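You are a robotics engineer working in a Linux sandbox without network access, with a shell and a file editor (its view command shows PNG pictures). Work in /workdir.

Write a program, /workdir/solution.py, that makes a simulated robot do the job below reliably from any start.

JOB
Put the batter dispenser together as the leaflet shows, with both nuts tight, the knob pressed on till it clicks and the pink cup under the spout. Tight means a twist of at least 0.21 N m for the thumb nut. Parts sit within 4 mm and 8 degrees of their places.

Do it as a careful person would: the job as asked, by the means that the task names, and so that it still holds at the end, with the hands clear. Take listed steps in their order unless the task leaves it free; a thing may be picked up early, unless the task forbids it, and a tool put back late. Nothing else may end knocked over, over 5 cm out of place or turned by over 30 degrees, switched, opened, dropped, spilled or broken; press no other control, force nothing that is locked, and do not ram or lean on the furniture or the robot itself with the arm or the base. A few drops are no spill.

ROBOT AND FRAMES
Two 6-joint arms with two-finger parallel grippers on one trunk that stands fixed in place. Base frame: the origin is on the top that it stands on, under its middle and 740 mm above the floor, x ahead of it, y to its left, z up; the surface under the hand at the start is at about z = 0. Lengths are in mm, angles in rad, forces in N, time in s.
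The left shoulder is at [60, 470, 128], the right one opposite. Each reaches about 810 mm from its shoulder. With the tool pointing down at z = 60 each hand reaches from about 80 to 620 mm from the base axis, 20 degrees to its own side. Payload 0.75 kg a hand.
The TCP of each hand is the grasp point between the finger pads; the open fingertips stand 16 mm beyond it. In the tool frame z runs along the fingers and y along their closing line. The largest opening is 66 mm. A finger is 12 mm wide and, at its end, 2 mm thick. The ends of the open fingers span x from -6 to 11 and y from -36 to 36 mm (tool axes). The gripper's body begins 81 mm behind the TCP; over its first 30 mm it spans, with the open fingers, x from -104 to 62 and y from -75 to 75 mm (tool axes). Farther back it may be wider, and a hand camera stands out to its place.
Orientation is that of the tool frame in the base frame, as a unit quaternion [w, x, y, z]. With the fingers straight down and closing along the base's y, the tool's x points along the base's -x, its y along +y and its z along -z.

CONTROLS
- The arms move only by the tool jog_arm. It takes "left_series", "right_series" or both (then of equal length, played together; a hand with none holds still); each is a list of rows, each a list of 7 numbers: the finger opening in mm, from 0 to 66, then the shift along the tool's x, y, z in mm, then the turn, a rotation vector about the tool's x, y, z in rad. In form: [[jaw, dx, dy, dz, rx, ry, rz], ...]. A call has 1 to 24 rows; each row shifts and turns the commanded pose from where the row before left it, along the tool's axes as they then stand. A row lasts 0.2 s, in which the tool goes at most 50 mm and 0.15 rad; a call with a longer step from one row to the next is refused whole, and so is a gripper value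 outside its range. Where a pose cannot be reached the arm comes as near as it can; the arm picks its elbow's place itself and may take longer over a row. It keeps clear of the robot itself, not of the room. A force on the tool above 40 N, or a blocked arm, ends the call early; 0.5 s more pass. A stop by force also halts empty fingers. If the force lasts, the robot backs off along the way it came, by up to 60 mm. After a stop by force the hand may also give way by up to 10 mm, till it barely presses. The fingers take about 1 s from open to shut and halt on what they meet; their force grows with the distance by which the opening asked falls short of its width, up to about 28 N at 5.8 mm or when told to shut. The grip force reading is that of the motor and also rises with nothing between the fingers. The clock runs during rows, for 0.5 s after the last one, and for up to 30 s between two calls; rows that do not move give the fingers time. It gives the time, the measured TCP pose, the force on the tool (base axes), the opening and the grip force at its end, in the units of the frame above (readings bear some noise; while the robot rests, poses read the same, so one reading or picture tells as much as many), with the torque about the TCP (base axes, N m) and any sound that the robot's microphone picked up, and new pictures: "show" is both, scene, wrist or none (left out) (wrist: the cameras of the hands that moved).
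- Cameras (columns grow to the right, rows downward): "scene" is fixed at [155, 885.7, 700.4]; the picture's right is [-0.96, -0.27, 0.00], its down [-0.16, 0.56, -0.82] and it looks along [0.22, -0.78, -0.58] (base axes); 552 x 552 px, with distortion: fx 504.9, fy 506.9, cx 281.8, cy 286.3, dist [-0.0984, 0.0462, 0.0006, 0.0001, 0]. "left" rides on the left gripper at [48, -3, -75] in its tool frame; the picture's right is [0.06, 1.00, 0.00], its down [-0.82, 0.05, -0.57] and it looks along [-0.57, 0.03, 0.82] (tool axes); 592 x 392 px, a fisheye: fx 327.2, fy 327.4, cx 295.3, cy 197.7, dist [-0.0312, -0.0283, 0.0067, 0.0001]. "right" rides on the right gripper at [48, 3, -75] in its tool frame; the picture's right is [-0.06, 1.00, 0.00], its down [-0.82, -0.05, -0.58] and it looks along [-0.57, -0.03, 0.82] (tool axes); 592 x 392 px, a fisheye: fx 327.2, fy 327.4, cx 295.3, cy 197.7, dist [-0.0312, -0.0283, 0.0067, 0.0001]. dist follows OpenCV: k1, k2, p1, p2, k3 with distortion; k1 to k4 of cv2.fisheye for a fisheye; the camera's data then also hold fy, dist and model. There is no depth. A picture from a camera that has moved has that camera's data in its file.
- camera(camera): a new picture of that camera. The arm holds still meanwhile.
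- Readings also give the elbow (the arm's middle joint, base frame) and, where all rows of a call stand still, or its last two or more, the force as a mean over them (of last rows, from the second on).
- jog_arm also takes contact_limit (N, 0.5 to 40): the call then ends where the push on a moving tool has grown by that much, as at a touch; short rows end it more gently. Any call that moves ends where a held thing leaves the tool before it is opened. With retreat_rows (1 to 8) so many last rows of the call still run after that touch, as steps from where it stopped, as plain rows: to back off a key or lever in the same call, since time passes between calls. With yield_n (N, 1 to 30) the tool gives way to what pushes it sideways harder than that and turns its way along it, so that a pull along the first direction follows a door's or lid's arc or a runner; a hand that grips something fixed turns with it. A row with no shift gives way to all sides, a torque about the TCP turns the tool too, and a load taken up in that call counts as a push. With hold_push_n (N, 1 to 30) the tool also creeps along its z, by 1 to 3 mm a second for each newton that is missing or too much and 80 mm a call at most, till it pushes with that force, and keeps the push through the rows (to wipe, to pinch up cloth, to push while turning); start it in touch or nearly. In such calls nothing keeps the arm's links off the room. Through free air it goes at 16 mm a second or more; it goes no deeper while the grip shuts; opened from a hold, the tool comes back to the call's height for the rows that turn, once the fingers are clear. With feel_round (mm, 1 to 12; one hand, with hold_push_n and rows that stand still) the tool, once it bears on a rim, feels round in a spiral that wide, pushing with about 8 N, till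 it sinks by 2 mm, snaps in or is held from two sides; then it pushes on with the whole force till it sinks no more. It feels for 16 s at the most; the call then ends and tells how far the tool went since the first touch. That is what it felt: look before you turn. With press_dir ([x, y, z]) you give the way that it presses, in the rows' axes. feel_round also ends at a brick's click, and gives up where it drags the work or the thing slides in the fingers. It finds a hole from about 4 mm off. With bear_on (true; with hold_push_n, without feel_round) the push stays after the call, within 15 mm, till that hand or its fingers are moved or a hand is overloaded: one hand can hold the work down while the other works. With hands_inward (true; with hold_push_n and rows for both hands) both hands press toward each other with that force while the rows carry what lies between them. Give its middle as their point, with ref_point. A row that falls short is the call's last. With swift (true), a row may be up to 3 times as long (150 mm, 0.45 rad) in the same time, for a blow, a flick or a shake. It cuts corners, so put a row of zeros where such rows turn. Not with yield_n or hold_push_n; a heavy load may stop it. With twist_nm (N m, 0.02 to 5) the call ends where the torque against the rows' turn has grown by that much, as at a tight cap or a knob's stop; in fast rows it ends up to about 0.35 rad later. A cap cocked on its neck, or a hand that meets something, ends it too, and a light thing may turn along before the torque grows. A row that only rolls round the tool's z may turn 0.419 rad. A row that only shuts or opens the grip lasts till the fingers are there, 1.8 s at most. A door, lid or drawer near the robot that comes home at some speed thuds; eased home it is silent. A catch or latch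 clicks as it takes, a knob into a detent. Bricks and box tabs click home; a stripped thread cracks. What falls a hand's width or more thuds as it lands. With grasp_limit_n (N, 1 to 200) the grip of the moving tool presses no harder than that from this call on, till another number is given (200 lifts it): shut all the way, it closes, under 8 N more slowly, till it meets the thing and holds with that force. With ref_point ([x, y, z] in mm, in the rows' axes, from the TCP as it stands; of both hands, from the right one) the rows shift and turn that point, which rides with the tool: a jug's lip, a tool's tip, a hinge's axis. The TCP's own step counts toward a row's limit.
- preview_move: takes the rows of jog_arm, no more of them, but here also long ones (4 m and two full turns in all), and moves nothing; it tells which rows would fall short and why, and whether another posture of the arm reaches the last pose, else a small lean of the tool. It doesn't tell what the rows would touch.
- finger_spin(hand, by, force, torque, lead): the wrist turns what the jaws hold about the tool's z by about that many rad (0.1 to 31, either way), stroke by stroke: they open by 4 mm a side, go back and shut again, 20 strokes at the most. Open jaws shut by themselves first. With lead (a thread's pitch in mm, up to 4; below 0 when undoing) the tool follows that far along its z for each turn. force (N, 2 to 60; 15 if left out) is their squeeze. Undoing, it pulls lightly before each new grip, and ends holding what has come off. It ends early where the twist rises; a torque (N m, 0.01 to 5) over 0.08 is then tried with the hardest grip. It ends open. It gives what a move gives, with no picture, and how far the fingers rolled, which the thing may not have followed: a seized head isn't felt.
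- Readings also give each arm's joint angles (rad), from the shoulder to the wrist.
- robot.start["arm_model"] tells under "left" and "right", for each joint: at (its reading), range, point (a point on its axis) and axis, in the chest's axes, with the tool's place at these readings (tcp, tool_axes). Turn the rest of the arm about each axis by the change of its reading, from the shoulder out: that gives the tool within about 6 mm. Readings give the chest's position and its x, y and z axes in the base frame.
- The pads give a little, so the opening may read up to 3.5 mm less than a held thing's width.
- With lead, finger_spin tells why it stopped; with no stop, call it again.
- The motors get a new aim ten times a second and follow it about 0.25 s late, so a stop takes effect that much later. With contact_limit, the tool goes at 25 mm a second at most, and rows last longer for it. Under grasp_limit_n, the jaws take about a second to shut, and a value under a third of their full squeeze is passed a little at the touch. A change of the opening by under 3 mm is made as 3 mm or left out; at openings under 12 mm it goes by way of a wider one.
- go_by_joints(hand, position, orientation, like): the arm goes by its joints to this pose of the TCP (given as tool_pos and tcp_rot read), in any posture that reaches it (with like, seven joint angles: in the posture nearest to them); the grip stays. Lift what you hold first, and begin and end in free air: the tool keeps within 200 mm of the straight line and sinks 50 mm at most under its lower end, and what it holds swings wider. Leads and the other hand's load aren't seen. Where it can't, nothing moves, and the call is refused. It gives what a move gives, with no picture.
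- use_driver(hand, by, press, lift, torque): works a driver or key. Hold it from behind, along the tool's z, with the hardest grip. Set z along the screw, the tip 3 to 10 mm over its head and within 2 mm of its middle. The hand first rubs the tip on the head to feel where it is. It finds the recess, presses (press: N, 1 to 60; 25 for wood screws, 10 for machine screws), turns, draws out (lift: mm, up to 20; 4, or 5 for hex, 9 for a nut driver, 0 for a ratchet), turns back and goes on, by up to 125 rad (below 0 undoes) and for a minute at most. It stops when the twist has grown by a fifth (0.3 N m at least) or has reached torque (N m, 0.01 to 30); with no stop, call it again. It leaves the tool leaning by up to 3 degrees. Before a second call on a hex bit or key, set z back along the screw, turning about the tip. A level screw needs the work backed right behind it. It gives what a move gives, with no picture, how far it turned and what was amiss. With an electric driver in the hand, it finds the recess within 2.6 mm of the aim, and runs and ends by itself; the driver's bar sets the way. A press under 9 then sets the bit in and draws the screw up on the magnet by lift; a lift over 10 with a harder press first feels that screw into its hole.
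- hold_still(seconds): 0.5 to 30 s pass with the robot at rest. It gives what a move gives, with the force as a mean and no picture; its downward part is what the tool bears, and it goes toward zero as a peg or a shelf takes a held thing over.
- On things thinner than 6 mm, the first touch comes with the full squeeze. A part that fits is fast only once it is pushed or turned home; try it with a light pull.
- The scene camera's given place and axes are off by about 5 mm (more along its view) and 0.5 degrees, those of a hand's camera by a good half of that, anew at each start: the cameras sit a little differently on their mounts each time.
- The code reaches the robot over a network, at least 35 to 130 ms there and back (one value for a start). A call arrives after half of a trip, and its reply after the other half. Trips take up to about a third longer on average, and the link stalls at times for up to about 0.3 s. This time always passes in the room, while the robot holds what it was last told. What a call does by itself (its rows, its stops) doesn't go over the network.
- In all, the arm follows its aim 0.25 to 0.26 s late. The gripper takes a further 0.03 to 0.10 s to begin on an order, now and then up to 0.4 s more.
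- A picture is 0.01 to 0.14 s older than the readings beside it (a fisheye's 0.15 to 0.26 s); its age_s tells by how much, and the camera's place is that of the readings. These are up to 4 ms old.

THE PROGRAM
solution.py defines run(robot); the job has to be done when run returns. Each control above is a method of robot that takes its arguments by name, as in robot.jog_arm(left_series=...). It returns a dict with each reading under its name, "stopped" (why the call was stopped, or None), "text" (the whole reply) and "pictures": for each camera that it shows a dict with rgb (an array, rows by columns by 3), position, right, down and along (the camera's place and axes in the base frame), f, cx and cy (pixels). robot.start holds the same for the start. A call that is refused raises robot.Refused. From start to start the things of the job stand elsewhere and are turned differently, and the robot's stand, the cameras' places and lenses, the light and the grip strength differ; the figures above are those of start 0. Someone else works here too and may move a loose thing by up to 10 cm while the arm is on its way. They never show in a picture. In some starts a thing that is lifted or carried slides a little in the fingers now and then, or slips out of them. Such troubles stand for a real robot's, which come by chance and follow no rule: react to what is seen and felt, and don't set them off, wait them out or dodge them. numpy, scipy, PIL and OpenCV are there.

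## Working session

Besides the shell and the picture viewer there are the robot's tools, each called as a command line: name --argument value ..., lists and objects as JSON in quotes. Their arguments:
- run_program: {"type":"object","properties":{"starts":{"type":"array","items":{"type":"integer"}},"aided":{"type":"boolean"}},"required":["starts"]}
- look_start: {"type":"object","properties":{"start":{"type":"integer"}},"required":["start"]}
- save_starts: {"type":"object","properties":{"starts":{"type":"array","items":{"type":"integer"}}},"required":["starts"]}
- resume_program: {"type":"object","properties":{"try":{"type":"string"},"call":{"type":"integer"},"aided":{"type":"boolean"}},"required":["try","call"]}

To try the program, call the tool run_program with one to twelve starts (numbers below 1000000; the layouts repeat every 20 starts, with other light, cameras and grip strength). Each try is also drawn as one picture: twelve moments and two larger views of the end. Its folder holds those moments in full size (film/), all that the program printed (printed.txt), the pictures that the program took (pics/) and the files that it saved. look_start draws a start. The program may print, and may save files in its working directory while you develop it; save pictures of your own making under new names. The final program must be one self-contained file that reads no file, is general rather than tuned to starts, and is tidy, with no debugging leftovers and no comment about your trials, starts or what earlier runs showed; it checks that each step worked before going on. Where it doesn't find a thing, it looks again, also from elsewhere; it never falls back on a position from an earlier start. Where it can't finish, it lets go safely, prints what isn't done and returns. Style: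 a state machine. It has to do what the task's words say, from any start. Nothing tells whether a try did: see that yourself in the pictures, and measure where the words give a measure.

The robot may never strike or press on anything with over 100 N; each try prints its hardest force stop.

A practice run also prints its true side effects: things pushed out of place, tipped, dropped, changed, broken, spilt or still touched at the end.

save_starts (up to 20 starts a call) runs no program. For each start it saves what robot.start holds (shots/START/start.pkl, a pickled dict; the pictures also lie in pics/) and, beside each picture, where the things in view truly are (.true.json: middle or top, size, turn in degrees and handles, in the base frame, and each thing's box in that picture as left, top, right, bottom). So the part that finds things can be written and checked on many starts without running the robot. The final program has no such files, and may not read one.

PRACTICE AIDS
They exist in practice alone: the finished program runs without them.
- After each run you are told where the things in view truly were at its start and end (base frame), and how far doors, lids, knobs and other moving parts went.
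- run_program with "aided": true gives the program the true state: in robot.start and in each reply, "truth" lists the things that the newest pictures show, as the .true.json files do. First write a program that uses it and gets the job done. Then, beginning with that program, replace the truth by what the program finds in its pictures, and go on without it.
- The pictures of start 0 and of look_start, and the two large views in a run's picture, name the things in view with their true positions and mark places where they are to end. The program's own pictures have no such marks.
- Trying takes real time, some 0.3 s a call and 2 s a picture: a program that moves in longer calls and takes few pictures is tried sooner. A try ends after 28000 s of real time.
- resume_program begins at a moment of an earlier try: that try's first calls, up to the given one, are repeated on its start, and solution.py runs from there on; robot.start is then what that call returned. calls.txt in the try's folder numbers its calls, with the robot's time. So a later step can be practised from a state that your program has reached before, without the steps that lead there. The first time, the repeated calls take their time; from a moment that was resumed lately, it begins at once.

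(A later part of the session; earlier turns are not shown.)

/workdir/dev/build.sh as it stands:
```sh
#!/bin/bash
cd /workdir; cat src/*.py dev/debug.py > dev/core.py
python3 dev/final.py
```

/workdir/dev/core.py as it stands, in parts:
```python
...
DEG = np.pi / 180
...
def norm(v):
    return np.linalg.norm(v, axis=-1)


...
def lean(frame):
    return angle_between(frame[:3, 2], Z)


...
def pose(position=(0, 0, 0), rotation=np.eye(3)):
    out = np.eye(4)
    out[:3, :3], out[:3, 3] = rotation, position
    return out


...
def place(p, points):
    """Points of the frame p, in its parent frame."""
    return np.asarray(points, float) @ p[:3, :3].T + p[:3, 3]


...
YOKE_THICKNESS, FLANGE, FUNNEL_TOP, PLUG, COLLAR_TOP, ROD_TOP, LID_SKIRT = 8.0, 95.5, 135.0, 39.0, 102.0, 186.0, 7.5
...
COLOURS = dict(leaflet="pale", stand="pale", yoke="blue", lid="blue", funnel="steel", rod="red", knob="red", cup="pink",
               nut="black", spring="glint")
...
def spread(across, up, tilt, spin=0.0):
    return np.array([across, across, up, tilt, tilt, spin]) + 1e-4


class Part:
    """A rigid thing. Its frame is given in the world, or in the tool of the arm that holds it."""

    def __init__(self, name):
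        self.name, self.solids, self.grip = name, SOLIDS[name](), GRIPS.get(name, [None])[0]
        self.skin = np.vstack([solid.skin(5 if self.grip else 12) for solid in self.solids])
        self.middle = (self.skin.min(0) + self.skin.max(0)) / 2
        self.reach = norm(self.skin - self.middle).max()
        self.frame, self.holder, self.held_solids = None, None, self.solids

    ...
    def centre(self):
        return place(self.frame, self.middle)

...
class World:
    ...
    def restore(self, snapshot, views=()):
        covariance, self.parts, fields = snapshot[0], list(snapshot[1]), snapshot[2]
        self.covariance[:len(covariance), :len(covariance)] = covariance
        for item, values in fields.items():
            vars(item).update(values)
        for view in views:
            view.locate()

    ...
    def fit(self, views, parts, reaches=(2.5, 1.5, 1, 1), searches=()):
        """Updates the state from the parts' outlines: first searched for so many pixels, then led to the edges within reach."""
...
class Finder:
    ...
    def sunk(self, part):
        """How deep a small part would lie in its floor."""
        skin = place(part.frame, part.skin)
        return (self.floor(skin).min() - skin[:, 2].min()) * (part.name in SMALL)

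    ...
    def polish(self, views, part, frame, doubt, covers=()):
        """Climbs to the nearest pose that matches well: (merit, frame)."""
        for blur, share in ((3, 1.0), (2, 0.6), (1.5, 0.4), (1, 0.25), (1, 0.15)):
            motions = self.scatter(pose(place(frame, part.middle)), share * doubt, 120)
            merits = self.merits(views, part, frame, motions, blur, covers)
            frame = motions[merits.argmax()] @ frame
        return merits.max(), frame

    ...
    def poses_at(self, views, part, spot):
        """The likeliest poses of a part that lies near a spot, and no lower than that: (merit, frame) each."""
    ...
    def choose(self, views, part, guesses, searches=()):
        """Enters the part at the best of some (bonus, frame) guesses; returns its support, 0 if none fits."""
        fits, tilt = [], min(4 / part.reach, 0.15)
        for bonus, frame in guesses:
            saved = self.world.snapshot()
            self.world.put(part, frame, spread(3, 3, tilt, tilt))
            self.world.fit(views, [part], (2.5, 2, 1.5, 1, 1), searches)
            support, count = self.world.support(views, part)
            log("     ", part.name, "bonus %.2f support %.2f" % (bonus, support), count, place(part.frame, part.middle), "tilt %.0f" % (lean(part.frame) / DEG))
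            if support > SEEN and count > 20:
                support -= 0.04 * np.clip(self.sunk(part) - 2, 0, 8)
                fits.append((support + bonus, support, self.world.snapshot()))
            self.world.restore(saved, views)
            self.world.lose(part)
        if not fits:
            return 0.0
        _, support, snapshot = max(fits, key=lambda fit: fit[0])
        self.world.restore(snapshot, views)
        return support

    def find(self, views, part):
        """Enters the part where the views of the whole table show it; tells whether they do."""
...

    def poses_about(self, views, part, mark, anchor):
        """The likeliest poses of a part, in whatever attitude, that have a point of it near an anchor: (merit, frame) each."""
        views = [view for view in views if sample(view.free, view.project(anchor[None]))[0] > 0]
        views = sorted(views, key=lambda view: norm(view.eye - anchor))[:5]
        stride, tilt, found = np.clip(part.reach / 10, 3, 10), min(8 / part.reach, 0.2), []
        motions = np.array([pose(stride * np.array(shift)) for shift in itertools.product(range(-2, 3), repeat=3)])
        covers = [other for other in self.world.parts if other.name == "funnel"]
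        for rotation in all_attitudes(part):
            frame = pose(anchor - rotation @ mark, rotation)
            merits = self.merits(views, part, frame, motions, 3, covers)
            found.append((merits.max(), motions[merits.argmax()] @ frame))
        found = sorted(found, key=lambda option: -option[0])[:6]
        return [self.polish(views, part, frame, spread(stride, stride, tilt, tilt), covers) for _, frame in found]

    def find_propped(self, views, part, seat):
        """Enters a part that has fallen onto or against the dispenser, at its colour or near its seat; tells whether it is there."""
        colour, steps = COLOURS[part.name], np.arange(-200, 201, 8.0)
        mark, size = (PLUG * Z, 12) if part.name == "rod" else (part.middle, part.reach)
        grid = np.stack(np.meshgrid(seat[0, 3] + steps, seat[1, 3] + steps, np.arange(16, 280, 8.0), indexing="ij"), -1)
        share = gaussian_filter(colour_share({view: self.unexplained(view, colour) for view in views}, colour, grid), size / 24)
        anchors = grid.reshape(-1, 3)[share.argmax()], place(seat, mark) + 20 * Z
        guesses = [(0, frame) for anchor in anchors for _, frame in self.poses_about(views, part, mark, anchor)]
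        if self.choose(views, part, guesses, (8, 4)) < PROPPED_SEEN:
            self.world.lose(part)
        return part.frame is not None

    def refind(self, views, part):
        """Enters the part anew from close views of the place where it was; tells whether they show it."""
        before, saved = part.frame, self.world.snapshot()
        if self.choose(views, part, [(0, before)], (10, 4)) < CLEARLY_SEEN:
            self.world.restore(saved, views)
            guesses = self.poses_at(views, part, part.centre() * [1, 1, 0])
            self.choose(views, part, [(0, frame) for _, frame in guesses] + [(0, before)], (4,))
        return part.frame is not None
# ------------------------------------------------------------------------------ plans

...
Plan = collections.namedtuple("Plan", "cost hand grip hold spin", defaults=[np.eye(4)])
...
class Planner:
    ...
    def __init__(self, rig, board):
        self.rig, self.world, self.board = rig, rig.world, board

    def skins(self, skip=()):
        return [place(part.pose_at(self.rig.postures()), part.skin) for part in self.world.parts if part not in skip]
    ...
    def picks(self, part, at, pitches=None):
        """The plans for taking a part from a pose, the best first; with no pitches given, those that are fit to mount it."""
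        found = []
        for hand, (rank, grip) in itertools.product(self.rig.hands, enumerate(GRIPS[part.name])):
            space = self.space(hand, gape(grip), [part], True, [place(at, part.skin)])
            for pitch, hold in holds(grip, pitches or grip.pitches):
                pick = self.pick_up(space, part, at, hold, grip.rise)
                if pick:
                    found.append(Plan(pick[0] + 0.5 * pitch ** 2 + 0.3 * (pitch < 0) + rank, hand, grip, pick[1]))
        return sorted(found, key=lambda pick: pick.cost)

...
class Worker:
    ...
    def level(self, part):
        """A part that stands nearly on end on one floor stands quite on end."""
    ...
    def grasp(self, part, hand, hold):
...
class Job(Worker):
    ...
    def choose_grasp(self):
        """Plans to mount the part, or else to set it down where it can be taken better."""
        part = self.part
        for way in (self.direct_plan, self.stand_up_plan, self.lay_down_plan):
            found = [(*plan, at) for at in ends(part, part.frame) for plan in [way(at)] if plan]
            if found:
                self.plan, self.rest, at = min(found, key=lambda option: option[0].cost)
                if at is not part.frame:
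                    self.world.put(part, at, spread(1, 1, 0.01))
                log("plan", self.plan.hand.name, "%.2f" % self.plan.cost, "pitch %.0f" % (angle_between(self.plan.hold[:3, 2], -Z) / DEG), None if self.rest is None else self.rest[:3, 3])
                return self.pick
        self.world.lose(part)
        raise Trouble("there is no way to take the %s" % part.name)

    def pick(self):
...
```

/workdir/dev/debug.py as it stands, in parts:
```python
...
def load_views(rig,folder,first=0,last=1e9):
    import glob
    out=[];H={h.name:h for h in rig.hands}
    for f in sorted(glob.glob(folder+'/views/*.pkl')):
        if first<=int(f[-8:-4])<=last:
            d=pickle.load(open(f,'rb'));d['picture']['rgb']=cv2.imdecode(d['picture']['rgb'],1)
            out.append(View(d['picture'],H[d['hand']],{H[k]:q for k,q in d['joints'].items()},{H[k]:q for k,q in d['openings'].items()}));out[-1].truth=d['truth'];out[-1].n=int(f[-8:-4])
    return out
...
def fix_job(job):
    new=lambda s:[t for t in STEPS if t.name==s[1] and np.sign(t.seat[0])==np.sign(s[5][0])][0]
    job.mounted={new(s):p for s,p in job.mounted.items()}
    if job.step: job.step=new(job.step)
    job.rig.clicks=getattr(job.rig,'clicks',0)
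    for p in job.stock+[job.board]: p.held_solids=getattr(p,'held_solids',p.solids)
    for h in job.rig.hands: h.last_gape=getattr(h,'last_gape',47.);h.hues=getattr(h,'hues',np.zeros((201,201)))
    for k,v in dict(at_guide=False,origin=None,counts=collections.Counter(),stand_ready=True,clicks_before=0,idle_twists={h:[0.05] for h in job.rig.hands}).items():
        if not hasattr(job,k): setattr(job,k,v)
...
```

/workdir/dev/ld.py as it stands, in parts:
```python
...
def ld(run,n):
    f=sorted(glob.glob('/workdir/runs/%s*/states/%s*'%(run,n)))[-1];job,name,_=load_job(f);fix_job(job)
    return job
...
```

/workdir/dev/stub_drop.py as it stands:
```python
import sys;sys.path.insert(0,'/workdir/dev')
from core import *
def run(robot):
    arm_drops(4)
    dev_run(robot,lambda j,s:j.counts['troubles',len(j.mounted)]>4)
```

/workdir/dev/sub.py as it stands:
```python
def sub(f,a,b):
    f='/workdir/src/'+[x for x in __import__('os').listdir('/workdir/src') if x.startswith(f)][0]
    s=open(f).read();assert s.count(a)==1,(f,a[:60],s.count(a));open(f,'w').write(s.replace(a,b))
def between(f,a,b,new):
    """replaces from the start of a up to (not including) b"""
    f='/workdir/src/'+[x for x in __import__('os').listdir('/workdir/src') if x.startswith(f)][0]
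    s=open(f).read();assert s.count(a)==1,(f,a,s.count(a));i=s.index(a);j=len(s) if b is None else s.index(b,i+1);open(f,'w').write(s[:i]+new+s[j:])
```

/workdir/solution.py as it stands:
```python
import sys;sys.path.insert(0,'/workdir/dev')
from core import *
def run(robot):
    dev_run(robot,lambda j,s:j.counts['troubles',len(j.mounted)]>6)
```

```bash
cd /workdir; awk '$1>=899' runs/054_start1042/log.txt | cut -c1-160 | head -70; ls runs/054_start1042/states | tail -22; cat /tmp/p1.py
```

```text
 900  888    follow rod 5 0.95 130 [95.]
 900  888    in hand [116.3   0.2 122.6] [  17.8 -135.2   -7. ] deg
 900  888 STATE approach the rod in the funnel
 901  890   <jog_arm> stopped in row 6 (right hand): the held thing left the tool; the commanded pose is now the measured one stopped in row 6 (right hand): the
 901  890 TROUBLE a move was stopped: stopped in row 6 (right hand): the held thing left the tool; the commanded pose is now the measured one 
 901  890 STATE recover the rod in the funnel
 903  891 STATE survey the rod in the funnel
 946  929    board [379.9  77.8  -0. ] [0.  0.  1.5] deg (np.float64(0.8137528546054301), 3941)
 946  933    follow stand 5 0.75 2725 [ 75.  60.  94.  39.  85.  79.   0.  73.  82.  72.  68.  76.  81.  88.  91.   0.  80.  73.  56.  54.   0.  54.  41.  50.  
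 946  937       rod bonus 0.02 support 0.59 1039 [384.2 -41.2  38.9] tilt 80
 946  937 STATE next_step the rod in the funnel
 946  937 STATE search_guide the rod in the funnel
 954  951       rod bonus 0.00 support 0.15 361 [305.3  22.5 177.6] tilt 1
 954  951       rod bonus 0.00 support 0.14 382 [304.7  22.6 182.4] tilt 0
 954  951       rod bonus 0.00 support 0.13 398 [304.8  22.  187.2] tilt 0
 954  952       rod bonus 0.00 support 0.11 412 [304.5  22.1 190.5] tilt 0
 954  952       rod bonus 0.00 support 0.09 417 [304.   22.9 194.2] tilt 0
 954  952       rod bonus 0.00 support 0.10 443 [304.3  22.5 198.9] tilt 0
 954  952       rod bonus 0.00 support 0.46 628 [384.7 -41.8  40.2] tilt 79
 954  952       rod bonus -0.10 support 0.25 661 [389.6  43.9  95. ] tilt 100
 954  952       rod bonus -0.10 support 0.23 634 [392.7  85.3  97.2] tilt 88
 954  952       rod bonus -0.10 support 0.23 644 [383.   82.3  84.6] tilt 81
 954  953       rod bonus -0.10 support 0.20 653 [389.8  40.5  87.5] tilt 103
 954  953 TROUBLE the rod is not in sight 
 954  953 STATE recover the rod in the funnel
 954  953 STATE survey the rod in the funnel
 996  993    board [379.7  77.6  -0.1] [0.  0.  1.5] deg (np.float64(0.8393037336024218), 3964)
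 996  997    follow stand 5 0.75 2700 [ 59.  81.  75.  97.  89.  28.   0.  74.  92.  83.  67.  74.  80.  85.  77.   0.  76.  91.  55.   0.  47.   0.  47.  40.  
 996 1007       rod bonus 0.00 support 0.61 1108 [384.9 -41.2  40.7] tilt 77
 996 1007       rod bonus 0.00 support 0.73 1155 [384.4 -45.   44.7] tilt 73
 996 1008       rod bonus 0.00 support 0.61 1106 [384.7 -41.5  41.1] tilt 77
 996 1008       rod bonus 0.00 support 0.30 1093 [431.  -33.4  73.6] tilt 42
 996 1009       rod bonus 0.00 support 0.31 745 [390.8 -60.7  32.4] tilt 105
 996 1009       rod bonus 0.00 support 0.34 771 [395.2 -67.8  25.6] tilt 98
 996 1010       rod bonus 0.00 support 0.25 603 [281.4  67.6 175.7] tilt 49
 996 1010       rod bonus 0.00 support 0.26 365 [280.6  67.5 159.3] tilt 58
 996 1011       rod bonus 0.00 support 0.27 509 [331.  -15.3 216.9] tilt 48
 996 1011       rod bonus 0.00 support 0.26 421 [298.1  40.2 162.2] tilt 54
 996 1012       rod bonus 0.00 support 0.28 458 [293.4  40.8 137.9] tilt 36
 996 1012       rod bonus 0.00 support 0.17 673 [268.4  66.2 173.3] tilt 52
 996 1012 STATE next_step the rod in the funnel
 996 1012 STATE search_guide the rod in the funnel
1004 1029       rod bonus 0.00 support 0.15 368 [303.3  22.  179.1] tilt 1
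1004 1029       rod bonus 0.00 support 0.08 386 [303.7  22.2 182.5] tilt 0
1004 1029       rod bonus 0.00 support 0.11 398 [303.7  22.7 186.5] tilt 0
1004 1030       rod bonus 0.00 support 0.09 409 [303.6  22.9 190.3] tilt 0
1004 1030       rod bonus 0.00 support 0.10 428 [303.6  22.8 194.5] tilt 0
1004 1030       rod bonus 0.00 support 0.11 448 [303.6  22.5 198.5] tilt 0
1004 1030       rod bonus 0.00 support 0.70 637 [384.1 -44.8  45. ] tilt 73
1004 1030       rod bonus -0.10 support 0.10 119 [258.6  -5.5  97.3] tilt 96
1004 1030       rod bonus -0.10 support 0.08 131 [244.1 -22.2  98.7] tilt 104
1004 1030       rod bonus -0.10 support 0.16 122 [249.1   2.5  94. ] tilt 86
1004 1030       rod bonus -0.10 support 0.05 128 [244.9 -23.7  98.3] tilt 99
1004 1030 STATE next_step the rod in the funnel
1008 1034       rod bonus 0.00 support 0.67 477 [383.2 -45.2  44.1] tilt 73
1008 1035       rod bonus 0.00 support 0.36 175 [307.6  17.4  47.6] tilt 87
1008 1035       rod bonus 0.00 support 0.47 477 [383.5 -47.9  46.2] tilt 81
1008 1035       rod bonus 0.00 support 0.38 228 [320.1   3.8  59.5] tilt 100
1008 1035       rod bonus 0.00 support 0.34 316 [342.5 -20.7  45.5] tilt 94
1008 1035       rod bonus 0.00 support 0.68 477 [383.2 -45.2  44.1] tilt 73
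1008 1035 STATE assess the rod in the funnel
1008 1035 STATE choose_grasp the rod in the funnel
1008 1037 TROUBLE there is no way to take the rod 
1008 1037 STATE recover the rod in the funnel
1008 1037 STATE survey the rod in the funnel
1052 1076    board [379.8  77.6  -0. ] [ 0.  -0.   1.5] deg (np.float64(0.8203007518796992), 3990)
1052 1080    follow stand 5 0.79 2789 [ 78.  68.  98.  55.  85.  83.   0.  78.  84.  74.  91.  88.  79.  82.  82.   0.  84.  65.  46.  69.   0.   0.  40.  58.  
1052 1084       rod bonus 0.02 support 0.56 1090 [385.8 -39.5  40.6] tilt 78
1052 1084 STATE next_step the rod in the funnel
1056 1092       rod bonus 0.00 support 0.52 455 [384.6 -41.4  41. ] tilt 78
1008_assess.pkl
1008_choose_grasp.pkl
1008_recover.pkl
1008_survey.pkl
1052_next_step.pkl
1056_assess.pkl
1056_choose_grasp.pkl
1056_recover.pkl
1056_survey.pkl
1100_next_step.pkl
1104_assess.pkl
1104_choose_grasp.pkl
1104_pick.pkl
1113_recover.pkl
1115_survey.pkl
1142_next_step.pkl
1146_recover.pkl
1146_survey.pkl
1190_next_step.pkl
1194_assess.pkl
1194_choose_grasp.pkl
1194_recover.pkl
exec(open('/workdir/dev/ld.py').read())
import time
run=sys.argv[1];d='/workdir/runs/'+run
n=[int(l.split()[0]) for l in open(d+'/log.txt') if 'STATE survey' in l][int(sys.argv[2])]
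j=ld(run,'%04d_survey'%n);V=load_views(j.rig,d,n,n+60)[:20];print(n,len(V))
j.finder.find_board(V);j.shake_assembly(3);j.follow(V,j.built()+[j.board],spread(0,0,0),spread(6,0,0,0.05))
j.world.lose(j.part);t=time.time()
print(j.finder.find_propped(V,j.part,j.seat()),time.time()-t)
if j.part.frame is not None: print(j.part.centre(),lean(j.part.frame)/DEG)
print([ (t['centre'],t['tilt']) for v in V for t in v.truth or [] if j.part.name in t['name'].split()[-1]][-1:])
```

```bash
cd /workdir; cat > /tmp/e3.py <<'E'
exec(open('/workdir/dev/sub.py').read())
sub('78','''            guesses = self.poses_at(views, part, part.centre() * [1, 1, 0])
''','''            guesses = self.poses_at(views, part, part.centre() * [1, 1, 0])
            if 10 * DEG < lean(before) < 170 * DEG:
                guesses += [self.polish(views, part, before, spread(4, 4, 0.1, 0.1)) for _ in range(4)]
''')
sub('80','''        self.rig, self.world, self.board = rig, rig.world, board
''','''        self.rig, self.world, self.board = rig, rig.world, board
        self.dice, self.whim = np.random.default_rng(0), 0.0
''')
sub('80','''        """The plans for taking a part from a pose, the best first; with no pitches given, those that are fit to mount it."""''',
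'''        """The plans for taking a part from a pose, the best first, but for a whim; with no pitches given, those that are fit to mount it."""''')
sub('80','''                    found.append(Plan(pick[0] + 0.5 * pitch ** 2 + 0.3 * (pitch < 0) + rank, hand, grip, pick[1]))
''','''                    cost = pick[0] + 0.5 * pitch ** 2 + 0.3 * (pitch < 0) + rank + self.whim * self.dice.random()
                    found.append(Plan(cost, hand, grip, pick[1]))
''')
sub('90','''        """Plans to mount the part, or else to set it down where it can be taken better."""
        part = self.part
''','''        """Plans to mount the part, or else to set it down where it can be taken better. Repeated troubles make it vary the grasp."""
        part, self.planner.whim = self.part, 0.4 * np.clip(self.counts["troubles", len(self.mounted)] - 1, 0, 3)
''')
s=open('/workdir/dev/debug.py').read()
s=s.replace("    job.rig.clicks=getattr","    job.planner.dice=np.random.default_rng(0);job.planner.whim=0.\n    if not hasattr(job,'taken_from'): job.taken_from=None if job.origin is None else job.origin@job.plan.hold\n    job.rig.clicks=getattr",1)
open('/workdir/dev/debug.py','w').write(s)
E
python3 /tmp/e3.py; bash dev/build.sh; cat > /tmp/t2.py <<'E'
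exec(open('/workdir/dev/ld.py').read())
import time
for st,a,b in (('1052_next_step',1052,1057),('1100_next_step',1100,1105),('1142_next_step',1142,1147),('1190_next_step',1190,1195)):
    j=ld('054_start1042',st);p=j.named['rod'];j.part=p
    V=load_views(j.rig,'/workdir/runs/054_start1042',a+1,b);print(st,len(V),p.centre(),lean(p.frame)/DEG)
    t=time.time();print(j.finder.refind(V,p),p.frame is not None and (p.centre(),lean(p.frame)/DEG),time.time()-t)
    if p.frame is not None:
        j.level(p);t=time.time()
        try: j.choose_grasp();print(j.plan.grip.point,time.time()-t)
        except Trouble as e: print(e,time.time()-t)
E
OMP_NUM_THREADS=1 python3 /tmp/t2.py
```

```text
unused []
undefined set()
2555 lines; longest 152
1052_next_step 2 [385.8 -39.5  40.6] 77.54544800383725
      rod bonus 0.00 support 0.54 455 [384.7 -41.4  41. ] tilt 78
      rod bonus 0.00 support 0.56 484 [383.5 -45.5  44.8] tilt 72
      rod bonus 0.00 support 0.48 156 [300.2  12.8  50.7] tilt 86
      rod bonus 0.00 support 0.37 499 [383.8  51.   41.7] tilt 95
      rod bonus 0.00 support 0.42 147 [299.9  18.9  48.7] tilt 98
      rod bonus 0.00 support 0.54 480 [383.5 -45.5  44.8] tilt 72
      rod bonus 0.00 support 0.70 481 [383.8 -44.9  45.3] tilt 73
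      rod bonus 0.00 support 0.71 482 [383.8 -44.9  45.3] tilt 73
      rod bonus 0.00 support 0.55 483 [383.6 -45.5  44.9] tilt 72
      rod bonus 0.00 support 0.39 451 [385.2 -40.6  41.4] tilt 77
True (array([383.8, -44.9,  45.3]), np.float64(72.72768742891034)) 2.2964677810668945
plan right 5.09 pitch 90 [  86.6 -134.4    8.3]
(0, 0, 72) 12.511412858963013
1100_next_step 2 [390.7 -30.   26.8] 85.16398420621088
      rod bonus 0.00 support 0.40 317 [388.  -33.5  31.6] tilt 87
      rod bonus 0.00 support 0.66 133 [296.5 -95.3  39.1] tilt 95
      rod bonus 0.00 support 0.31 143 [306.1 -72.8  40. ] tilt 96
      rod bonus 0.00 support 0.35 367 [367.6  54.1  24.5] tilt 99
      rod bonus 0.00 support 0.41 213 [ 305.8 -102.    49.4] tilt 87
      rod bonus 0.00 support 0.53 382 [384.1 -40.1  35.4] tilt 83
      rod bonus 0.00 support 0.49 432 [383.5 -42.9  39.5] tilt 79
      rod bonus 0.00 support 0.50 384 [383.7 -41.   35.4] tilt 83
      rod bonus 0.00 support 0.37 391 [385.4 -37.8  35.6] tilt 83
      rod bonus 0.00 support 0.28 297 [389.4 -30.5  27.2] tilt 86
True (array([296.5, -95.3,  39.1]), np.float64(94.74045545957341)) 2.121478796005249
plan right 2.52 pitch 60 None
(0, 0, 168) 0.5136961936950684
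1142_next_step 2 [387.5 -35.2  32.7] 85.74766495173716
      rod bonus 0.00 support 0.35 377 [386.1 -37.   33.6] tilt 85
      rod bonus 0.00 support 0.19 484 [446.6 -98.2  50.4] tilt 98
      rod bonus 0.00 support 0.45 408 [457.  -87.4  45.6] tilt 90
      rod bonus 0.00 support 0.33 506 [404.3  12.   51.5] tilt 83
      rod bonus 0.00 support 0.28 392 [457.  -96.7  46.9] tilt 85
      rod bonus 0.00 support 0.40 436 [382.6 -43.5  37. ] tilt 82
      rod bonus 0.00 support 0.42 433 [392.4 -48.5  40.1] tilt 90
      rod bonus 0.00 support 0.45 376 [382.9 -42.6  34. ] tilt 85
      rod bonus 0.00 support 0.46 469 [383.5 -43.7  40.5] tilt 79
      rod bonus 0.00 support 0.34 386 [386.6 -36.2  33.9] tilt 85
False False 2.325932025909424
1190_next_step 2 [386.  -38.8  37.9] 79.3200102837248
      rod bonus 0.00 support 0.43 451 [384.3 -42.4  38.3] tilt 79
      rod bonus 0.00 support 0.41 148 [305.9  13.8  49.5] tilt 87
      rod bonus 0.00 support 0.48 120 [289.2  33.1  52.1] tilt 101
      rod bonus 0.00 support 0.51 171 [302.1  11.1  49.2] tilt 87
      rod bonus 0.00 support 0.72 492 [384.  -45.5  44.8] tilt 73
      rod bonus 0.00 support 0.73 494 [383.9 -45.5  44.8] tilt 73
      rod bonus 0.00 support 0.71 491 [383.9 -45.4  44.8] tilt 73
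      rod bonus 0.00 support 0.58 494 [383.8 -45.7  44.6] tilt 72
      rod bonus 0.00 support 0.72 495 [383.9 -45.5  44.8] tilt 73
      rod bonus 0.00 support 0.50 455 [385.2 -40.4  38.8] tilt 79
True (array([383.9, -45.5,  44.8]), np.float64(72.82087196435688)) 2.1346287727355957
plan right 5.23 pitch 90 [  86.6 -134.3    8.3]
(0, 0, 72) 12.023818492889404
```

```bash
cd /workdir; cat > /tmp/e4.py <<'E'
exec(open('/workdir/dev/sub.py').read())
sub('78','''            if 10 * DEG < lean(before) < 170 * DEG:
                guesses += [self.polish(views, part, before, spread(4, 4, 0.1, 0.1)) for _ in range(4)]
''','''            if part.reach > 40 and 10 * DEG < lean(before) < 170 * DEG:
                guesses += self.poses_about(views, part, place(before, part.mark))
''')
sub('78','''    def poses_about(self, views, part, mark, anchor):
        """The likeliest poses of a part, in whatever attitude, that have a point of it near an anchor: (merit, frame) each."""''',
'''    def poses_about(self, views, part, anchor):
        """The likeliest poses of a part, in whatever attitude, that have its mark near an anchor: (merit, frame) each."""''')
sub('78','frame = pose(anchor - rotation @ mark, rotation)','frame = pose(anchor - rotation @ part.mark, rotation)')
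sub('78','''        colour, steps = COLOURS[part.name], np.arange(-200, 201, 8.0)
        mark, size = (PLUG * Z, 12) if part.name == "rod" else (part.middle, part.reach)
''','''        colour, steps, size = COLOURS[part.name], np.arange(-200, 201, 8.0), 12 if part.name == "rod" else part.reach
''')
sub('78','''place(seat, mark) + 20 * Z
        guesses = [(0, frame) for anchor in anchors for _, frame in self.poses_about(views, part, mark, anchor)]''','''place(seat, part.mark) + 20 * Z
        guesses = [(0, frame) for anchor in anchors for _, frame in self.poses_about(views, part, anchor)]''')
sub('60','''    """A rigid thing. Its frame is given in the world, or in the tool of the arm that holds it."""''','''    """A rigid thing. Its frame is given in the world, or in the tool of the arm that holds it; its mark is the middle of its colour."""''')
sub('60','''        self.reach = norm(self.skin - self.middle).max()
''','''        self.reach, self.mark = norm(self.skin - self.middle).max(), PLUG * Z if name == "rod" else self.middle
''')
sub('78','''                support -= 0.04 * np.clip(self.sunk(part) - 2, 0, 8)
                fits.append((support + bonus, support, self.world.snapshot()))
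''','''                support -= 0.04 * np.clip(self.sunk(part) - 2, 0, 8)
                fits.append((support + bonus, support, count, self.world.snapshot()))
''')
sub('78','''        _, support, snapshot = max(fits, key=lambda fit: fit[0])
        self.world.restore(snapshot, views)
        return support

    def find(''','''        most = max(fit[2] for fit in fits)
        _, support, _, snapshot = max(fits, key=lambda fit: fit[0] * min(2 * fit[2] / most, 1) ** 0.5)
        self.world.restore(snapshot, views)
        return support

    def find(''')
sub('78','''        """Enters the part at the best of some (bonus, frame) guesses; returns its support, 0 if none fits."""''','''        """Enters the part at the best of some (bonus, frame) guesses, doubting those that hide most of it; returns its support, 0 if none fits."""''')
s=open('/workdir/dev/debug.py').read()
s=s.replace("p.held_solids=getattr(p,'held_solids',p.solids)","p.held_solids=getattr(p,'held_solids',p.solids);p.mark=Part(p.name).mark",1)
open('/workdir/dev/debug.py','w').write(s)
E
python3 /tmp/e4.py; bash dev/build.sh; OMP_NUM_THREADS=1 python3 /tmp/t2.py | grep -v "support 0.[0-4]"
```

```text
unused []
undefined set()
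2555 lines; longest 152
1052_next_step 2 [385.8 -39.5  40.6] 77.54544800383725
      rod bonus 0.00 support 0.54 455 [384.7 -41.4  41. ] tilt 78
      rod bonus 0.00 support 0.56 484 [383.5 -45.5  44.8] tilt 72
      rod bonus 0.00 support 0.68 479 [383.8 -44.8  45.2] tilt 73
      rod bonus 0.00 support 0.71 480 [383.8 -44.9  45.3] tilt 73
True (array([383.8, -44.9,  45.3]), np.float64(72.71238313538635)) 3.7359390258789062
plan right 5.09 pitch 90 [  86.6 -134.4    8.3]
(0, 0, 72) 12.620634317398071
1100_next_step 2 [390.7 -30.   26.8] 85.16398420621088
      rod bonus 0.00 support 0.66 133 [296.5 -95.3  39.1] tilt 95
      rod bonus 0.00 support 0.67 436 [383.8 -45.2  44.7] tilt 73
      rod bonus 0.00 support 0.68 429 [383.9 -45.2  44.6] tilt 73
      rod bonus 0.00 support 0.53 453 [384.9 -46.9  46.8] tilt 80
True (array([383.9, -45.2,  44.6]), np.float64(73.26569058857679)) 3.787083625793457
plan right 4.96 pitch 90 [  86.4 -133.9    8.4]
(0, 0, 72) 13.351755142211914
1142_next_step 2 [387.5 -35.2  32.7] 85.74766495173716
      rod bonus 0.00 support 0.72 484 [383.9 -45.6  45.6] tilt 73
True (array([383.9, -45.6,  45.6]), np.float64(72.66800567394392)) 4.254802465438843
plan right 4.89 pitch 90 [  86.8 -134.2    8.4]
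(0, 0, 72) 14.024240255355835
1190_next_step 2 [386.  -38.8  37.9] 79.3200102837248
      rod bonus 0.00 support 0.51 171 [302.1  11.1  49.2] tilt 87
      rod bonus 0.00 support 0.72 492 [384.  -45.5  44.8] tilt 73
      rod bonus 0.00 support 0.72 499 [383.9 -45.5  44.8] tilt 73
      rod bonus 0.00 support 0.71 492 [383.9 -45.5  44.8] tilt 73
      rod bonus 0.00 support 0.56 481 [384.4 -43.9  42.5] tilt 76
      rod bonus 0.00 support 0.50 455 [385.2 -40.4  38.8] tilt 79
True (array([384. , -45.5,  44.8]), np.float64(72.82362947098547)) 4.1683349609375
plan right 5.23 pitch 90 [  86.6 -134.3    8.3]
(0, 0, 72) 14.013086795806885
```

```bash
cd /workdir; cp dev/stub_drop.py solution.py; cat dev/resume.txt 2>/dev/null
```

```text
/workdir/runs/048_start1042/states/0287_survey.pkl
```

run_program --starts '[207,208,209,210,212,214,215,218]' --aided true

```text
start 207: the program ran to its end; ended at 2425 s after 1281 calls; force stops 0; side effects: none; picture: runs/056_start207/film.png
truly, at the start (base frame, mm): dispenser stand middle [240.0, 15.0, 97.0], turned 10.0 degrees; small pink cup middle [478.0, -55.0, 27.0], turned 84.0 degrees; funnel yoke middle [351.0, 313.0, 28.0], turned 0.0 degrees; batter funnel middle [369.0, -257.0, 80.0], turned -160.0 degrees; valve rod middle [466.0, -157.0, 105.0], turned -90.0 degrees; valve spring middle [229.0, -162.0, 26.0], turned -19.0 degrees; funnel lid middle [219.0, -272.0, 27.0], turned -123.0 degrees; thumb nut middle [208.0, 206.0, 21.0], turned 63.0 degrees; thumb nut middle [448.0, 88.0, 21.0], turned -99.0 degrees; valve knob middle [589.0, 80.0, 13.0], turned 121.0 degrees; dispenser board middle [366.0, 28.0, 20.0], turned -90.0 degrees; dispenser leaflet middle [647.0, 343.0, 133.0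], turned -91.0 degrees
truly, at the end (base frame, mm): dispenser stand middle [299.0, 20.0, 103.0], turned 82.0 degrees; small pink cup middle [299.0, 19.0, 53.0], turned 136.0 degrees; funnel yoke middle [299.0, 20.0, 176.0], turned -98.0 degrees; batter funnel middle [299.0, 20.0, 151.0], turned -137.0 degrees; valve rod middle [298.0, 20.0, 177.0], turned 23.0 degrees; funnel lid middle [298.0, 19.0, 226.0], turned 129.0 degrees; thumb nut middle [313.0, 114.0, 188.0], turned 30.0 degrees; thumb nut middle [285.0, -74.0, 188.0], turned -166.0 degrees; valve knob middle [298.0, 20.0, 273.0], turned -35.0 degrees; steamer cloth middle [473.0, -535.0, 27.0], its own corners [[395.0, -482.0, 3.0], [362.0, -587.0, 2.0], [506.0, -606.0, 0.0], [500.0, -397.0, 47.0]], 25% lying open; dispenser leaflet middle [647.0, 343.0, 133.0], turned -91.0 degrees
Trouble in ready_stand: a move was stopped: stopped in row 7 (left hand): the held thing left the tool; the commanded pose is now the measured one
Trouble in approach: dropped on purpose
Trouble in insert: the yoke does not go on
Trouble in approach: dropped on purpose
Trouble in put_by: dropped on purpose
Trouble in approach: dropped on purpose
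The dispenser is put together.

start 208: the program ran to its end; ended at 2363 s after 1223 calls; force stops 0; side effects: none; picture: runs/056_start208/film.png
truly, at the start (base frame, mm): dispenser stand middle [496.0, 11.0, 97.0], turned -174.0 degrees; small pink cup middle [258.0, -24.0, 27.0], turned 142.0 degrees; funnel yoke middle [351.0, 313.0, 28.0], turned 0.0 degrees; batter funnel middle [448.0, -314.0, 80.0], turned -140.0 degrees; valve rod middle [466.0, -157.0, 105.0], turned -90.0 degrees; valve spring middle [198.0, -200.0, 14.0], turned -50.0 degrees; funnel lid middle [235.0, -292.0, 27.0], turned 116.0 degrees; thumb nut middle [220.0, 148.0, 21.0], turned -167.0 degrees; thumb nut middle [411.0, 217.0, 21.0], turned -155.0 degrees; valve knob middle [361.0, 121.0, 25.0], turned -29.0 degrees; dispenser board middle [366.0, 28.0, 20.0], turned -90.0 degrees; dispenser leaflet middle [645.0, 342.0, 133.0], turned -91.0 degrees
truly, at the end (base frame, mm): dispenser stand middle [296.0, -24.0, 103.0], turned -101.0 degrees; small pink cup middle [297.0, -24.0, 53.0], turned -42.0 degrees; funnel yoke middle [296.0, -24.0, 176.0], turned -101.0 degrees; batter funnel middle [296.0, -24.0, 151.0], turned -114.0 degrees; valve rod middle [296.0, -25.0, 177.0], turned -62.0 degrees; funnel lid middle [296.0, -24.0, 226.0], turned -82.0 degrees; thumb nut middle [314.0, 69.0, 188.0], turned -142.0 degrees; thumb nut middle [278.0, -118.0, 188.0], turned 21.0 degrees; valve knob middle [296.0, -26.0, 273.0], turned -91.0 degrees; steamer cloth middle [472.0, -535.0, 27.0], its own corners [[395.0, -482.0, 3.0], [361.0, -587.0, 2.0], [506.0, -607.0, 0.0], [500.0, -397.0, 47.0]], 25% lying open; dispenser leaflet middle [645.0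, 342.0, 133.0], turned -91.0 degrees
Trouble in approach: dropped on purpose
Trouble in put_by: dropped on purpose
Trouble in approach: dropped on purpose
Trouble in pick: the spring is not where it was
Trouble in approach: dropped on purpose
The dispenser is put together.

start 209: the program ran to its end; ended at 2564 s after 1367 calls; force stops 0; side effects: none; picture: runs/056_start209/film.png
truly, at the start (base frame, mm): dispenser stand middle [266.0, -102.0, 97.0], turned -174.0 degrees; small pink cup middle [453.0, -51.0, 27.0], turned -68.0 degrees; funnel yoke middle [351.0, 213.0, 28.0], turned 0.0 degrees; batter funnel middle [486.0, -358.0, 80.0], turned 158.0 degrees; valve rod middle [466.0, -257.0, 105.0], turned -90.0 degrees; valve spring middle [438.0, -194.0, 26.0], turned -12.0 degrees; funnel lid middle [254.0, -260.0, 27.0], turned 135.0 degrees; thumb nut middle [158.0, 114.0, 9.0], turned -156.0 degrees; thumb nut middle [361.0, 8.0, 21.0], turned 57.0 degrees; valve knob middle [386.0, 95.0, 25.0], turned -18.0 degrees; dispenser board middle [366.0, -72.0, 20.0], turned -90.0 degrees; dispenser leaflet middle [638.0, 228.0, 133.0], turned -90.0 degrees
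truly, at the end (base frame, mm): dispenser stand middle [297.0, -47.0, 103.0], turned 107.0 degrees; small pink cup middle [298.0, -46.0, 53.0], turned -48.0 degrees; funnel yoke middle [297.0, -47.0, 176.0], turned -73.0 degrees; batter funnel middle [297.0, -46.0, 151.0], turned -168.0 degrees; valve rod middle [298.0, -46.0, 177.0], turned -59.0 degrees; funnel lid middle [298.0, -46.0, 226.0], turned -103.0 degrees; thumb nut middle [270.0, 44.0, 188.0], turned -167.0 degrees; thumb nut middle [325.0, -138.0, 188.0], turned 143.0 degrees; valve knob middle [299.0, -47.0, 273.0], turned -136.0 degrees; steamer cloth middle [473.0, -635.0, 27.0], its own corners [[395.0, -582.0, 3.0], [362.0, -687.0, 2.0], [506.0, -706.0, 0.0], [500.0, -497.0, 47.0]], 25% lying open
truly, parts that move: door lever turns from 0 (shut) to 40 (open) degrees: -0 at the start, -0 to -0 on the way, -0 at the end
Trouble in pick: the cup is not where it was
Trouble in approach: dropped on purpose
Trouble in insert: the yoke does not go on
Trouble in insert: the yoke does not go on
Trouble in put_by: dropped on purpose
Trouble in put_by: a move was stopped: stopped in row 1 (left hand): the held thing left the tool; the commanded pose is now the measured one
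Trouble in approach: dropped on purpose
Trouble in approach: dropped on purpose
Trouble in search_guide: the knob is not in sight
The dispenser is put together.

start 210: the program ran to its end; ended at 1953 s after 964 calls; force stops 0; side effects: dispenser funnel on the floor; picture: runs/056_start210/film.png
truly, at the start (base frame, mm): dispenser stand middle [241.0, 48.0, 103.0], turned -96.0 degrees; small pink cup middle [406.0, -175.0, 27.0], turned 171.0 degrees; funnel yoke middle [351.0, 313.0, 28.0], turned 0.0 degrees; batter funnel middle [589.0, 4.0, 36.0], turned -98.0 degrees; valve rod middle [466.0, -157.0, 105.0], turned -90.0 degrees; valve spring middle [346.0, 50.0, 26.0], turned -52.0 degrees; funnel lid middle [473.0, -318.0, 27.0], turned -75.0 degrees; thumb nut middle [197.0, 216.0, 14.0], turned 69.0 degrees; thumb nut middle [404.0, 126.0, 21.0], turned 124.0 degrees; valve knob middle [459.0, 196.0, 25.0], turned -115.0 degrees; dispenser board middle [366.0, 28.0, 20.0], turned -90.0 degrees; dispenser leaflet middle [642.0, 323.0, 133.0], turned -90.0 degrees
truly, at the end (base frame, mm): dispenser stand middle [283.0, 15.0, 103.0], turned -87.0 degrees; small pink cup middle [283.0, 14.0, 53.0], turned 159.0 degrees; funnel yoke middle [283.0, 15.0, 176.0], turned -87.0 degrees; batter funnel middle [-651.0, 23.0, -704.0], turned -130.0 degrees; valve rod middle [466.0, -157.0, 105.0], turned -90.0 degrees; valve spring middle [442.0, 26.0, 26.0], turned -35.0 degrees; funnel lid middle [473.0, -318.0, 27.0], turned -75.0 degrees; thumb nut middle [288.0, -80.0, 188.0], turned 177.0 degrees; thumb nut middle [278.0, 110.0, 188.0], turned 78.0 degrees; valve knob middle [459.0, 196.0, 25.0], turned -115.0 degrees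; dispenser board middle [366.0, 28.0, 20.0], turned -90.0 degrees; steamer cloth middle [472.0, -535.0, 27.0], its own corners [[395.0, -482.0, 3.0], [361.0, -587.0, 2.0], [506.0, -607.0, 0.0], [500.0, -397.0, 47.0]], 25% lying open; dispenser leaflet middle [642.0, 323.0, 133.0], turned -90.0 degrees
Trouble in approach: dropped on purpose
Trouble in approach: dropped on purpose
Trouble in put_by: dropped on purpose
Trouble in next_step: the funnel is not in sight
Trouble in next_step: the funnel is not in sight
Trouble in next_step: the funnel is not in sight
Trouble in next_step: the funnel is not in sight

start 212: the program ran to its end; ended at 2188 s after 1104 calls; force stops 1, the hardest at 43 N; side effects: none; picture: runs/056_start212/film.png
truly, at the start (base frame, mm): dispenser stand middle [510.0, -16.0, 97.0], turned 2.0 degrees; small pink cup middle [212.0, -40.0, 27.0], turned -7.0 degrees; funnel yoke middle [351.0, 313.0, 28.0], turned 0.0 degrees; batter funnel middle [428.0, -303.0, 80.0], turned -132.0 degrees; valve rod middle [466.0, -157.0, 105.0], turned -90.0 degrees; valve spring middle [300.0, -347.0, 26.0], turned -26.0 degrees; funnel lid middle [207.0, -298.0, 27.0], turned -169.0 degrees; thumb nut middle [179.0, 251.0, 9.0], turned 105.0 degrees; thumb nut middle [278.0, 200.0, 21.0], turned 45.0 degrees; valve knob middle [503.0, 248.0, 25.0], turned 54.0 degrees; dispenser board middle [366.0, 28.0, 20.0], turned -90.0 degrees; dispenser leaflet middle [638.0, 328.0, 133.0], turned -90.0 degrees
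truly, at the end (base frame, mm): dispenser stand middle [330.0, -7.0, 103.0], turned 86.0 degrees; small pink cup middle [330.0, -8.0, 53.0], turned 4.0 degrees; funnel yoke middle [330.0, -7.0, 176.0], turned -94.0 degrees; batter funnel middle [330.0, -7.0, 151.0], turned -88.0 degrees; valve rod middle [739.0, 0.0, 9.0], turned -176.0 degrees; valve spring middle [288.0, -355.0, 26.0], turned -23.0 degrees; funnel lid middle [192.0, -312.0, 27.0], turned -165.0 degrees; thumb nut middle [324.0, -102.0, 188.0], turned -83.0 degrees; thumb nut middle [336.0, 88.0, 188.0], turned 52.0 degrees; valve knob middle [457.0, 250.0, 25.0], turned 57.0 degrees; steamer cloth middle [472.0, -535.0, 27.0], its own corners [[395.0, -482.0, 3.0], [361.0, -587.0, 2.0], [506.0, -607.0, 0.0], [500.0, -397.0, 47.0]], 25% lying open; dispenser leaflet middle [638.0, 328.0, 133.0], turned -90.0 degrees
Trouble in pick: a move was stopped: stopped in row 7 (left hand): the held thing left the tool; the commanded pose is now the measured one
Trouble in approach: dropped on purpose
Trouble in pick: a move was stopped: stopped in row 3 (left hand): the force on the tool passed its limit at 43 N (the readings are from after the stop); the commanded pose is now the measured one
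Trouble in put_by: dropped on purpose
Trouble in approach: dropped on purpose
Trouble in search_guide: the rod is not in sight
Trouble in search_guide: the rod is not in sight
Trouble in next_step: the rod is not in sight
Trouble in next_step: the rod is not in sight

start 214: the program ran to its end; ended at 769 s after 363 calls; force stops 0; side effects: none; picture: runs/056_start214/film.png
truly, at the start (base frame, mm): dispenser stand middle [281.0, -22.0, 103.0], turned -90.0 degrees; small pink cup middle [408.0, -90.0, 27.0], turned -168.0 degrees; funnel yoke middle [301.0, 263.0, 28.0], turned 0.0 degrees; batter funnel middle [450.0, -338.0, 80.0], turned -39.0 degrees; valve rod middle [416.0, -207.0, 105.0], turned -90.0 degrees; valve spring middle [411.0, 16.0, 26.0], turned 103.0 degrees; funnel lid middle [229.0, -250.0, 27.0], turned 28.0 degrees; thumb nut middle [119.0, 159.0, 9.0], turned 144.0 degrees; thumb nut middle [396.0, 153.0, 21.0], turned 5.0 degrees; valve knob middle [349.0, 146.0, 25.0], turned -170.0 degrees; dispenser board middle [316.0, -22.0, 20.0], turned -90.0 degrees; dispenser leaflet middle [594.0, 285.0, 133.0], turned -89.0 degrees
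truly, at the end (base frame, mm): dispenser stand middle [281.0, -22.0, 103.0], turned -90.0 degrees; small pink cup middle [281.0, -21.0, 53.0], turned -152.0 degrees; funnel yoke middle [281.0, -21.0, 176.0], turned -90.0 degrees; batter funnel middle [450.0, -338.0, 80.0], turned -39.0 degrees; valve rod middle [416.0, -207.0, 105.0], turned -90.0 degrees; valve spring middle [411.0, 16.0, 26.0], turned 103.0 degrees; funnel lid middle [229.0, -250.0, 27.0], turned 28.0 degrees; thumb nut middle [119.0, 159.0, 9.0], turned 144.0 degrees; thumb nut middle [402.0, 175.0, 28.0], turned -13.0 degrees; valve knob middle [349.0, 146.0, 25.0], turned -170.0 degrees; dispenser board middle [316.0, -22.0, 20.0], turned -90.0 degrees; dispenser leaflet middle [594.0, 285.0, 133.0], turned -89.0 degrees; purple puto pack middle [96.0, -735.0, 23.0], turned 3.0 degrees
Trouble in approach: dropped on purpose
Trouble in search_guide: the nut is not in sight
Trouble in search_guide: the nut is not in sight
Trouble in search_guide: the nut is not in sight
Trouble in search_guide: the nut is not in sight

start 215: the program ran to its end; ended at 2366 s after 1250 calls; force stops 0; side effects: none; picture: runs/056_start215/film.png
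truly, at the start (base frame, mm): dispenser stand middle [223.0, -9.0, 103.0], turned 134.0 degrees; small pink cup middle [246.0, -208.0, 27.0], turned 59.0 degrees; funnel yoke middle [301.0, 263.0, 28.0], turned 0.0 degrees; batter funnel middle [354.0, -384.0, 80.0], turned -177.0 degrees; valve rod middle [416.0, -207.0, 105.0], turned -90.0 degrees; valve spring middle [394.0, -105.0, 26.0], turned 43.0 degrees; funnel lid middle [228.0, -340.0, 27.0], turned 8.0 degrees; thumb nut middle [118.0, 199.0, 9.0], turned 12.0 degrees; thumb nut middle [352.0, 172.0, 21.0], turned -169.0 degrees; valve knob middle [386.0, 102.0, 25.0], turned 93.0 degrees; dispenser board middle [316.0, -22.0, 20.0], turned -90.0 degrees; dispenser leaflet middle [588.0, 278.0, 133.0], turned -90.0 degrees; steamer cloth middle [422.0, -585.0, 27.0], its own corners [[345.0, -532.0, 3.0], [311.0, -637.0, 2.0], [456.0, -657.0, 0.0], [450.0, -447.0, 47.0]], 25% lying open
truly, at the end (base frame, mm): dispenser stand middle [236.0, -8.0, 103.0], turned 92.0 degrees; small pink cup middle [236.0, -8.0, 53.0], turned -88.0 degrees; funnel yoke middle [236.0, -8.0, 176.0], turned -87.0 degrees; batter funnel middle [237.0, -8.0, 151.0], turned -108.0 degrees; valve rod middle [237.0, -7.0, 177.0], turned 145.0 degrees; funnel lid middle [237.0, -7.0, 226.0], turned 142.0 degrees; thumb nut middle [240.0, -103.0, 188.0], turned 36.0 degrees; thumb nut middle [232.0, 87.0, 188.0], turned 141.0 degrees; valve knob middle [237.0, -6.0, 273.0], turned 69.0 degrees; steamer cloth middle [422.0, -585.0, 27.0], its own corners [[345.0, -532.0, 3.0], [311.0, -637.0, 2.0], [456.0, -657.0, 0.0], [450.0, -447.0, 47.0]], 25% lying open; dispenser leaflet middle [588.0, 278.0, 133.0], turned -90.0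 degrees
Trouble in approach: dropped on purpose
Trouble in approach: the funnel has slipped
Trouble in approach: dropped on purpose
Trouble in search_guide: the rod is not in sight
Trouble in approach: dropped on purpose
Trouble in next_step: the lid is not in sight
Trouble in approach: dropped on purpose
The dispenser is put together.

start 218: the program ran to its end; ended at 2046 s after 1085 calls; force stops 0; side effects: none; picture: runs/056_start218/film.png
truly, at the start (base frame, mm): dispenser stand middle [262.0, -13.0, 103.0], turned -40.0 degrees; small pink cup middle [397.0, -186.0, 27.0], turned 63.0 degrees; funnel yoke middle [351.0, 263.0, 28.0], turned 0.0 degrees; batter funnel middle [483.0, -72.0, 80.0], turned 0.0 degrees; valve rod middle [466.0, -207.0, 105.0], turned -90.0 degrees; valve spring middle [497.0, -176.0, 26.0], turned -115.0 degrees; funnel lid middle [344.0, -326.0, 27.0], turned 70.0 degrees; thumb nut middle [192.0, 167.0, 11.0], turned -161.0 degrees; thumb nut middle [409.0, 147.0, 21.0], turned -167.0 degrees; valve knob middle [490.0, 145.0, 25.0], turned -78.0 degrees; dispenser board middle [366.0, -22.0, 20.0], turned -90.0 degrees; dispenser leaflet middle [638.0, 278.0, 133.0], turned -90.0 degrees
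truly, at the end (base frame, mm): dispenser stand middle [290.0, -10.0, 103.0], turned -81.0 degrees; small pink cup middle [291.0, -10.0, 53.0], turned 97.0 degrees; funnel yoke middle [290.0, -11.0, 176.0], turned -81.0 degrees; batter funnel middle [290.0, -10.0, 151.0], turned 28.0 degrees; valve rod middle [291.0, -10.0, 177.0], turned -19.0 degrees; funnel lid middle [291.0, -11.0, 226.0], turned 39.0 degrees; thumb nut middle [275.0, 83.0, 188.0], turned 140.0 degrees; thumb nut middle [305.0, -104.0, 188.0], turned 45.0 degrees; valve knob middle [292.0, -10.0, 273.0], turned -99.0 degrees; steamer cloth middle [472.0, -585.0, 27.0], its own corners [[395.0, -532.0, 3.0], [361.0, -637.0, 2.0], [506.0, -657.0, 0.0], [500.0, -447.0, 47.0]], 25% lying open; dispenser leaflet middle [638.0, 278.0, 133.0], turned -90.0 degrees
Trouble in approach: dropped on purpose
Trouble in approach: dropped on purpose
Trouble in approach: dropped on purpose
Trouble in pick: the funnel has slipped
Trouble in approach: dropped on purpose
The dispenser is put together.
```

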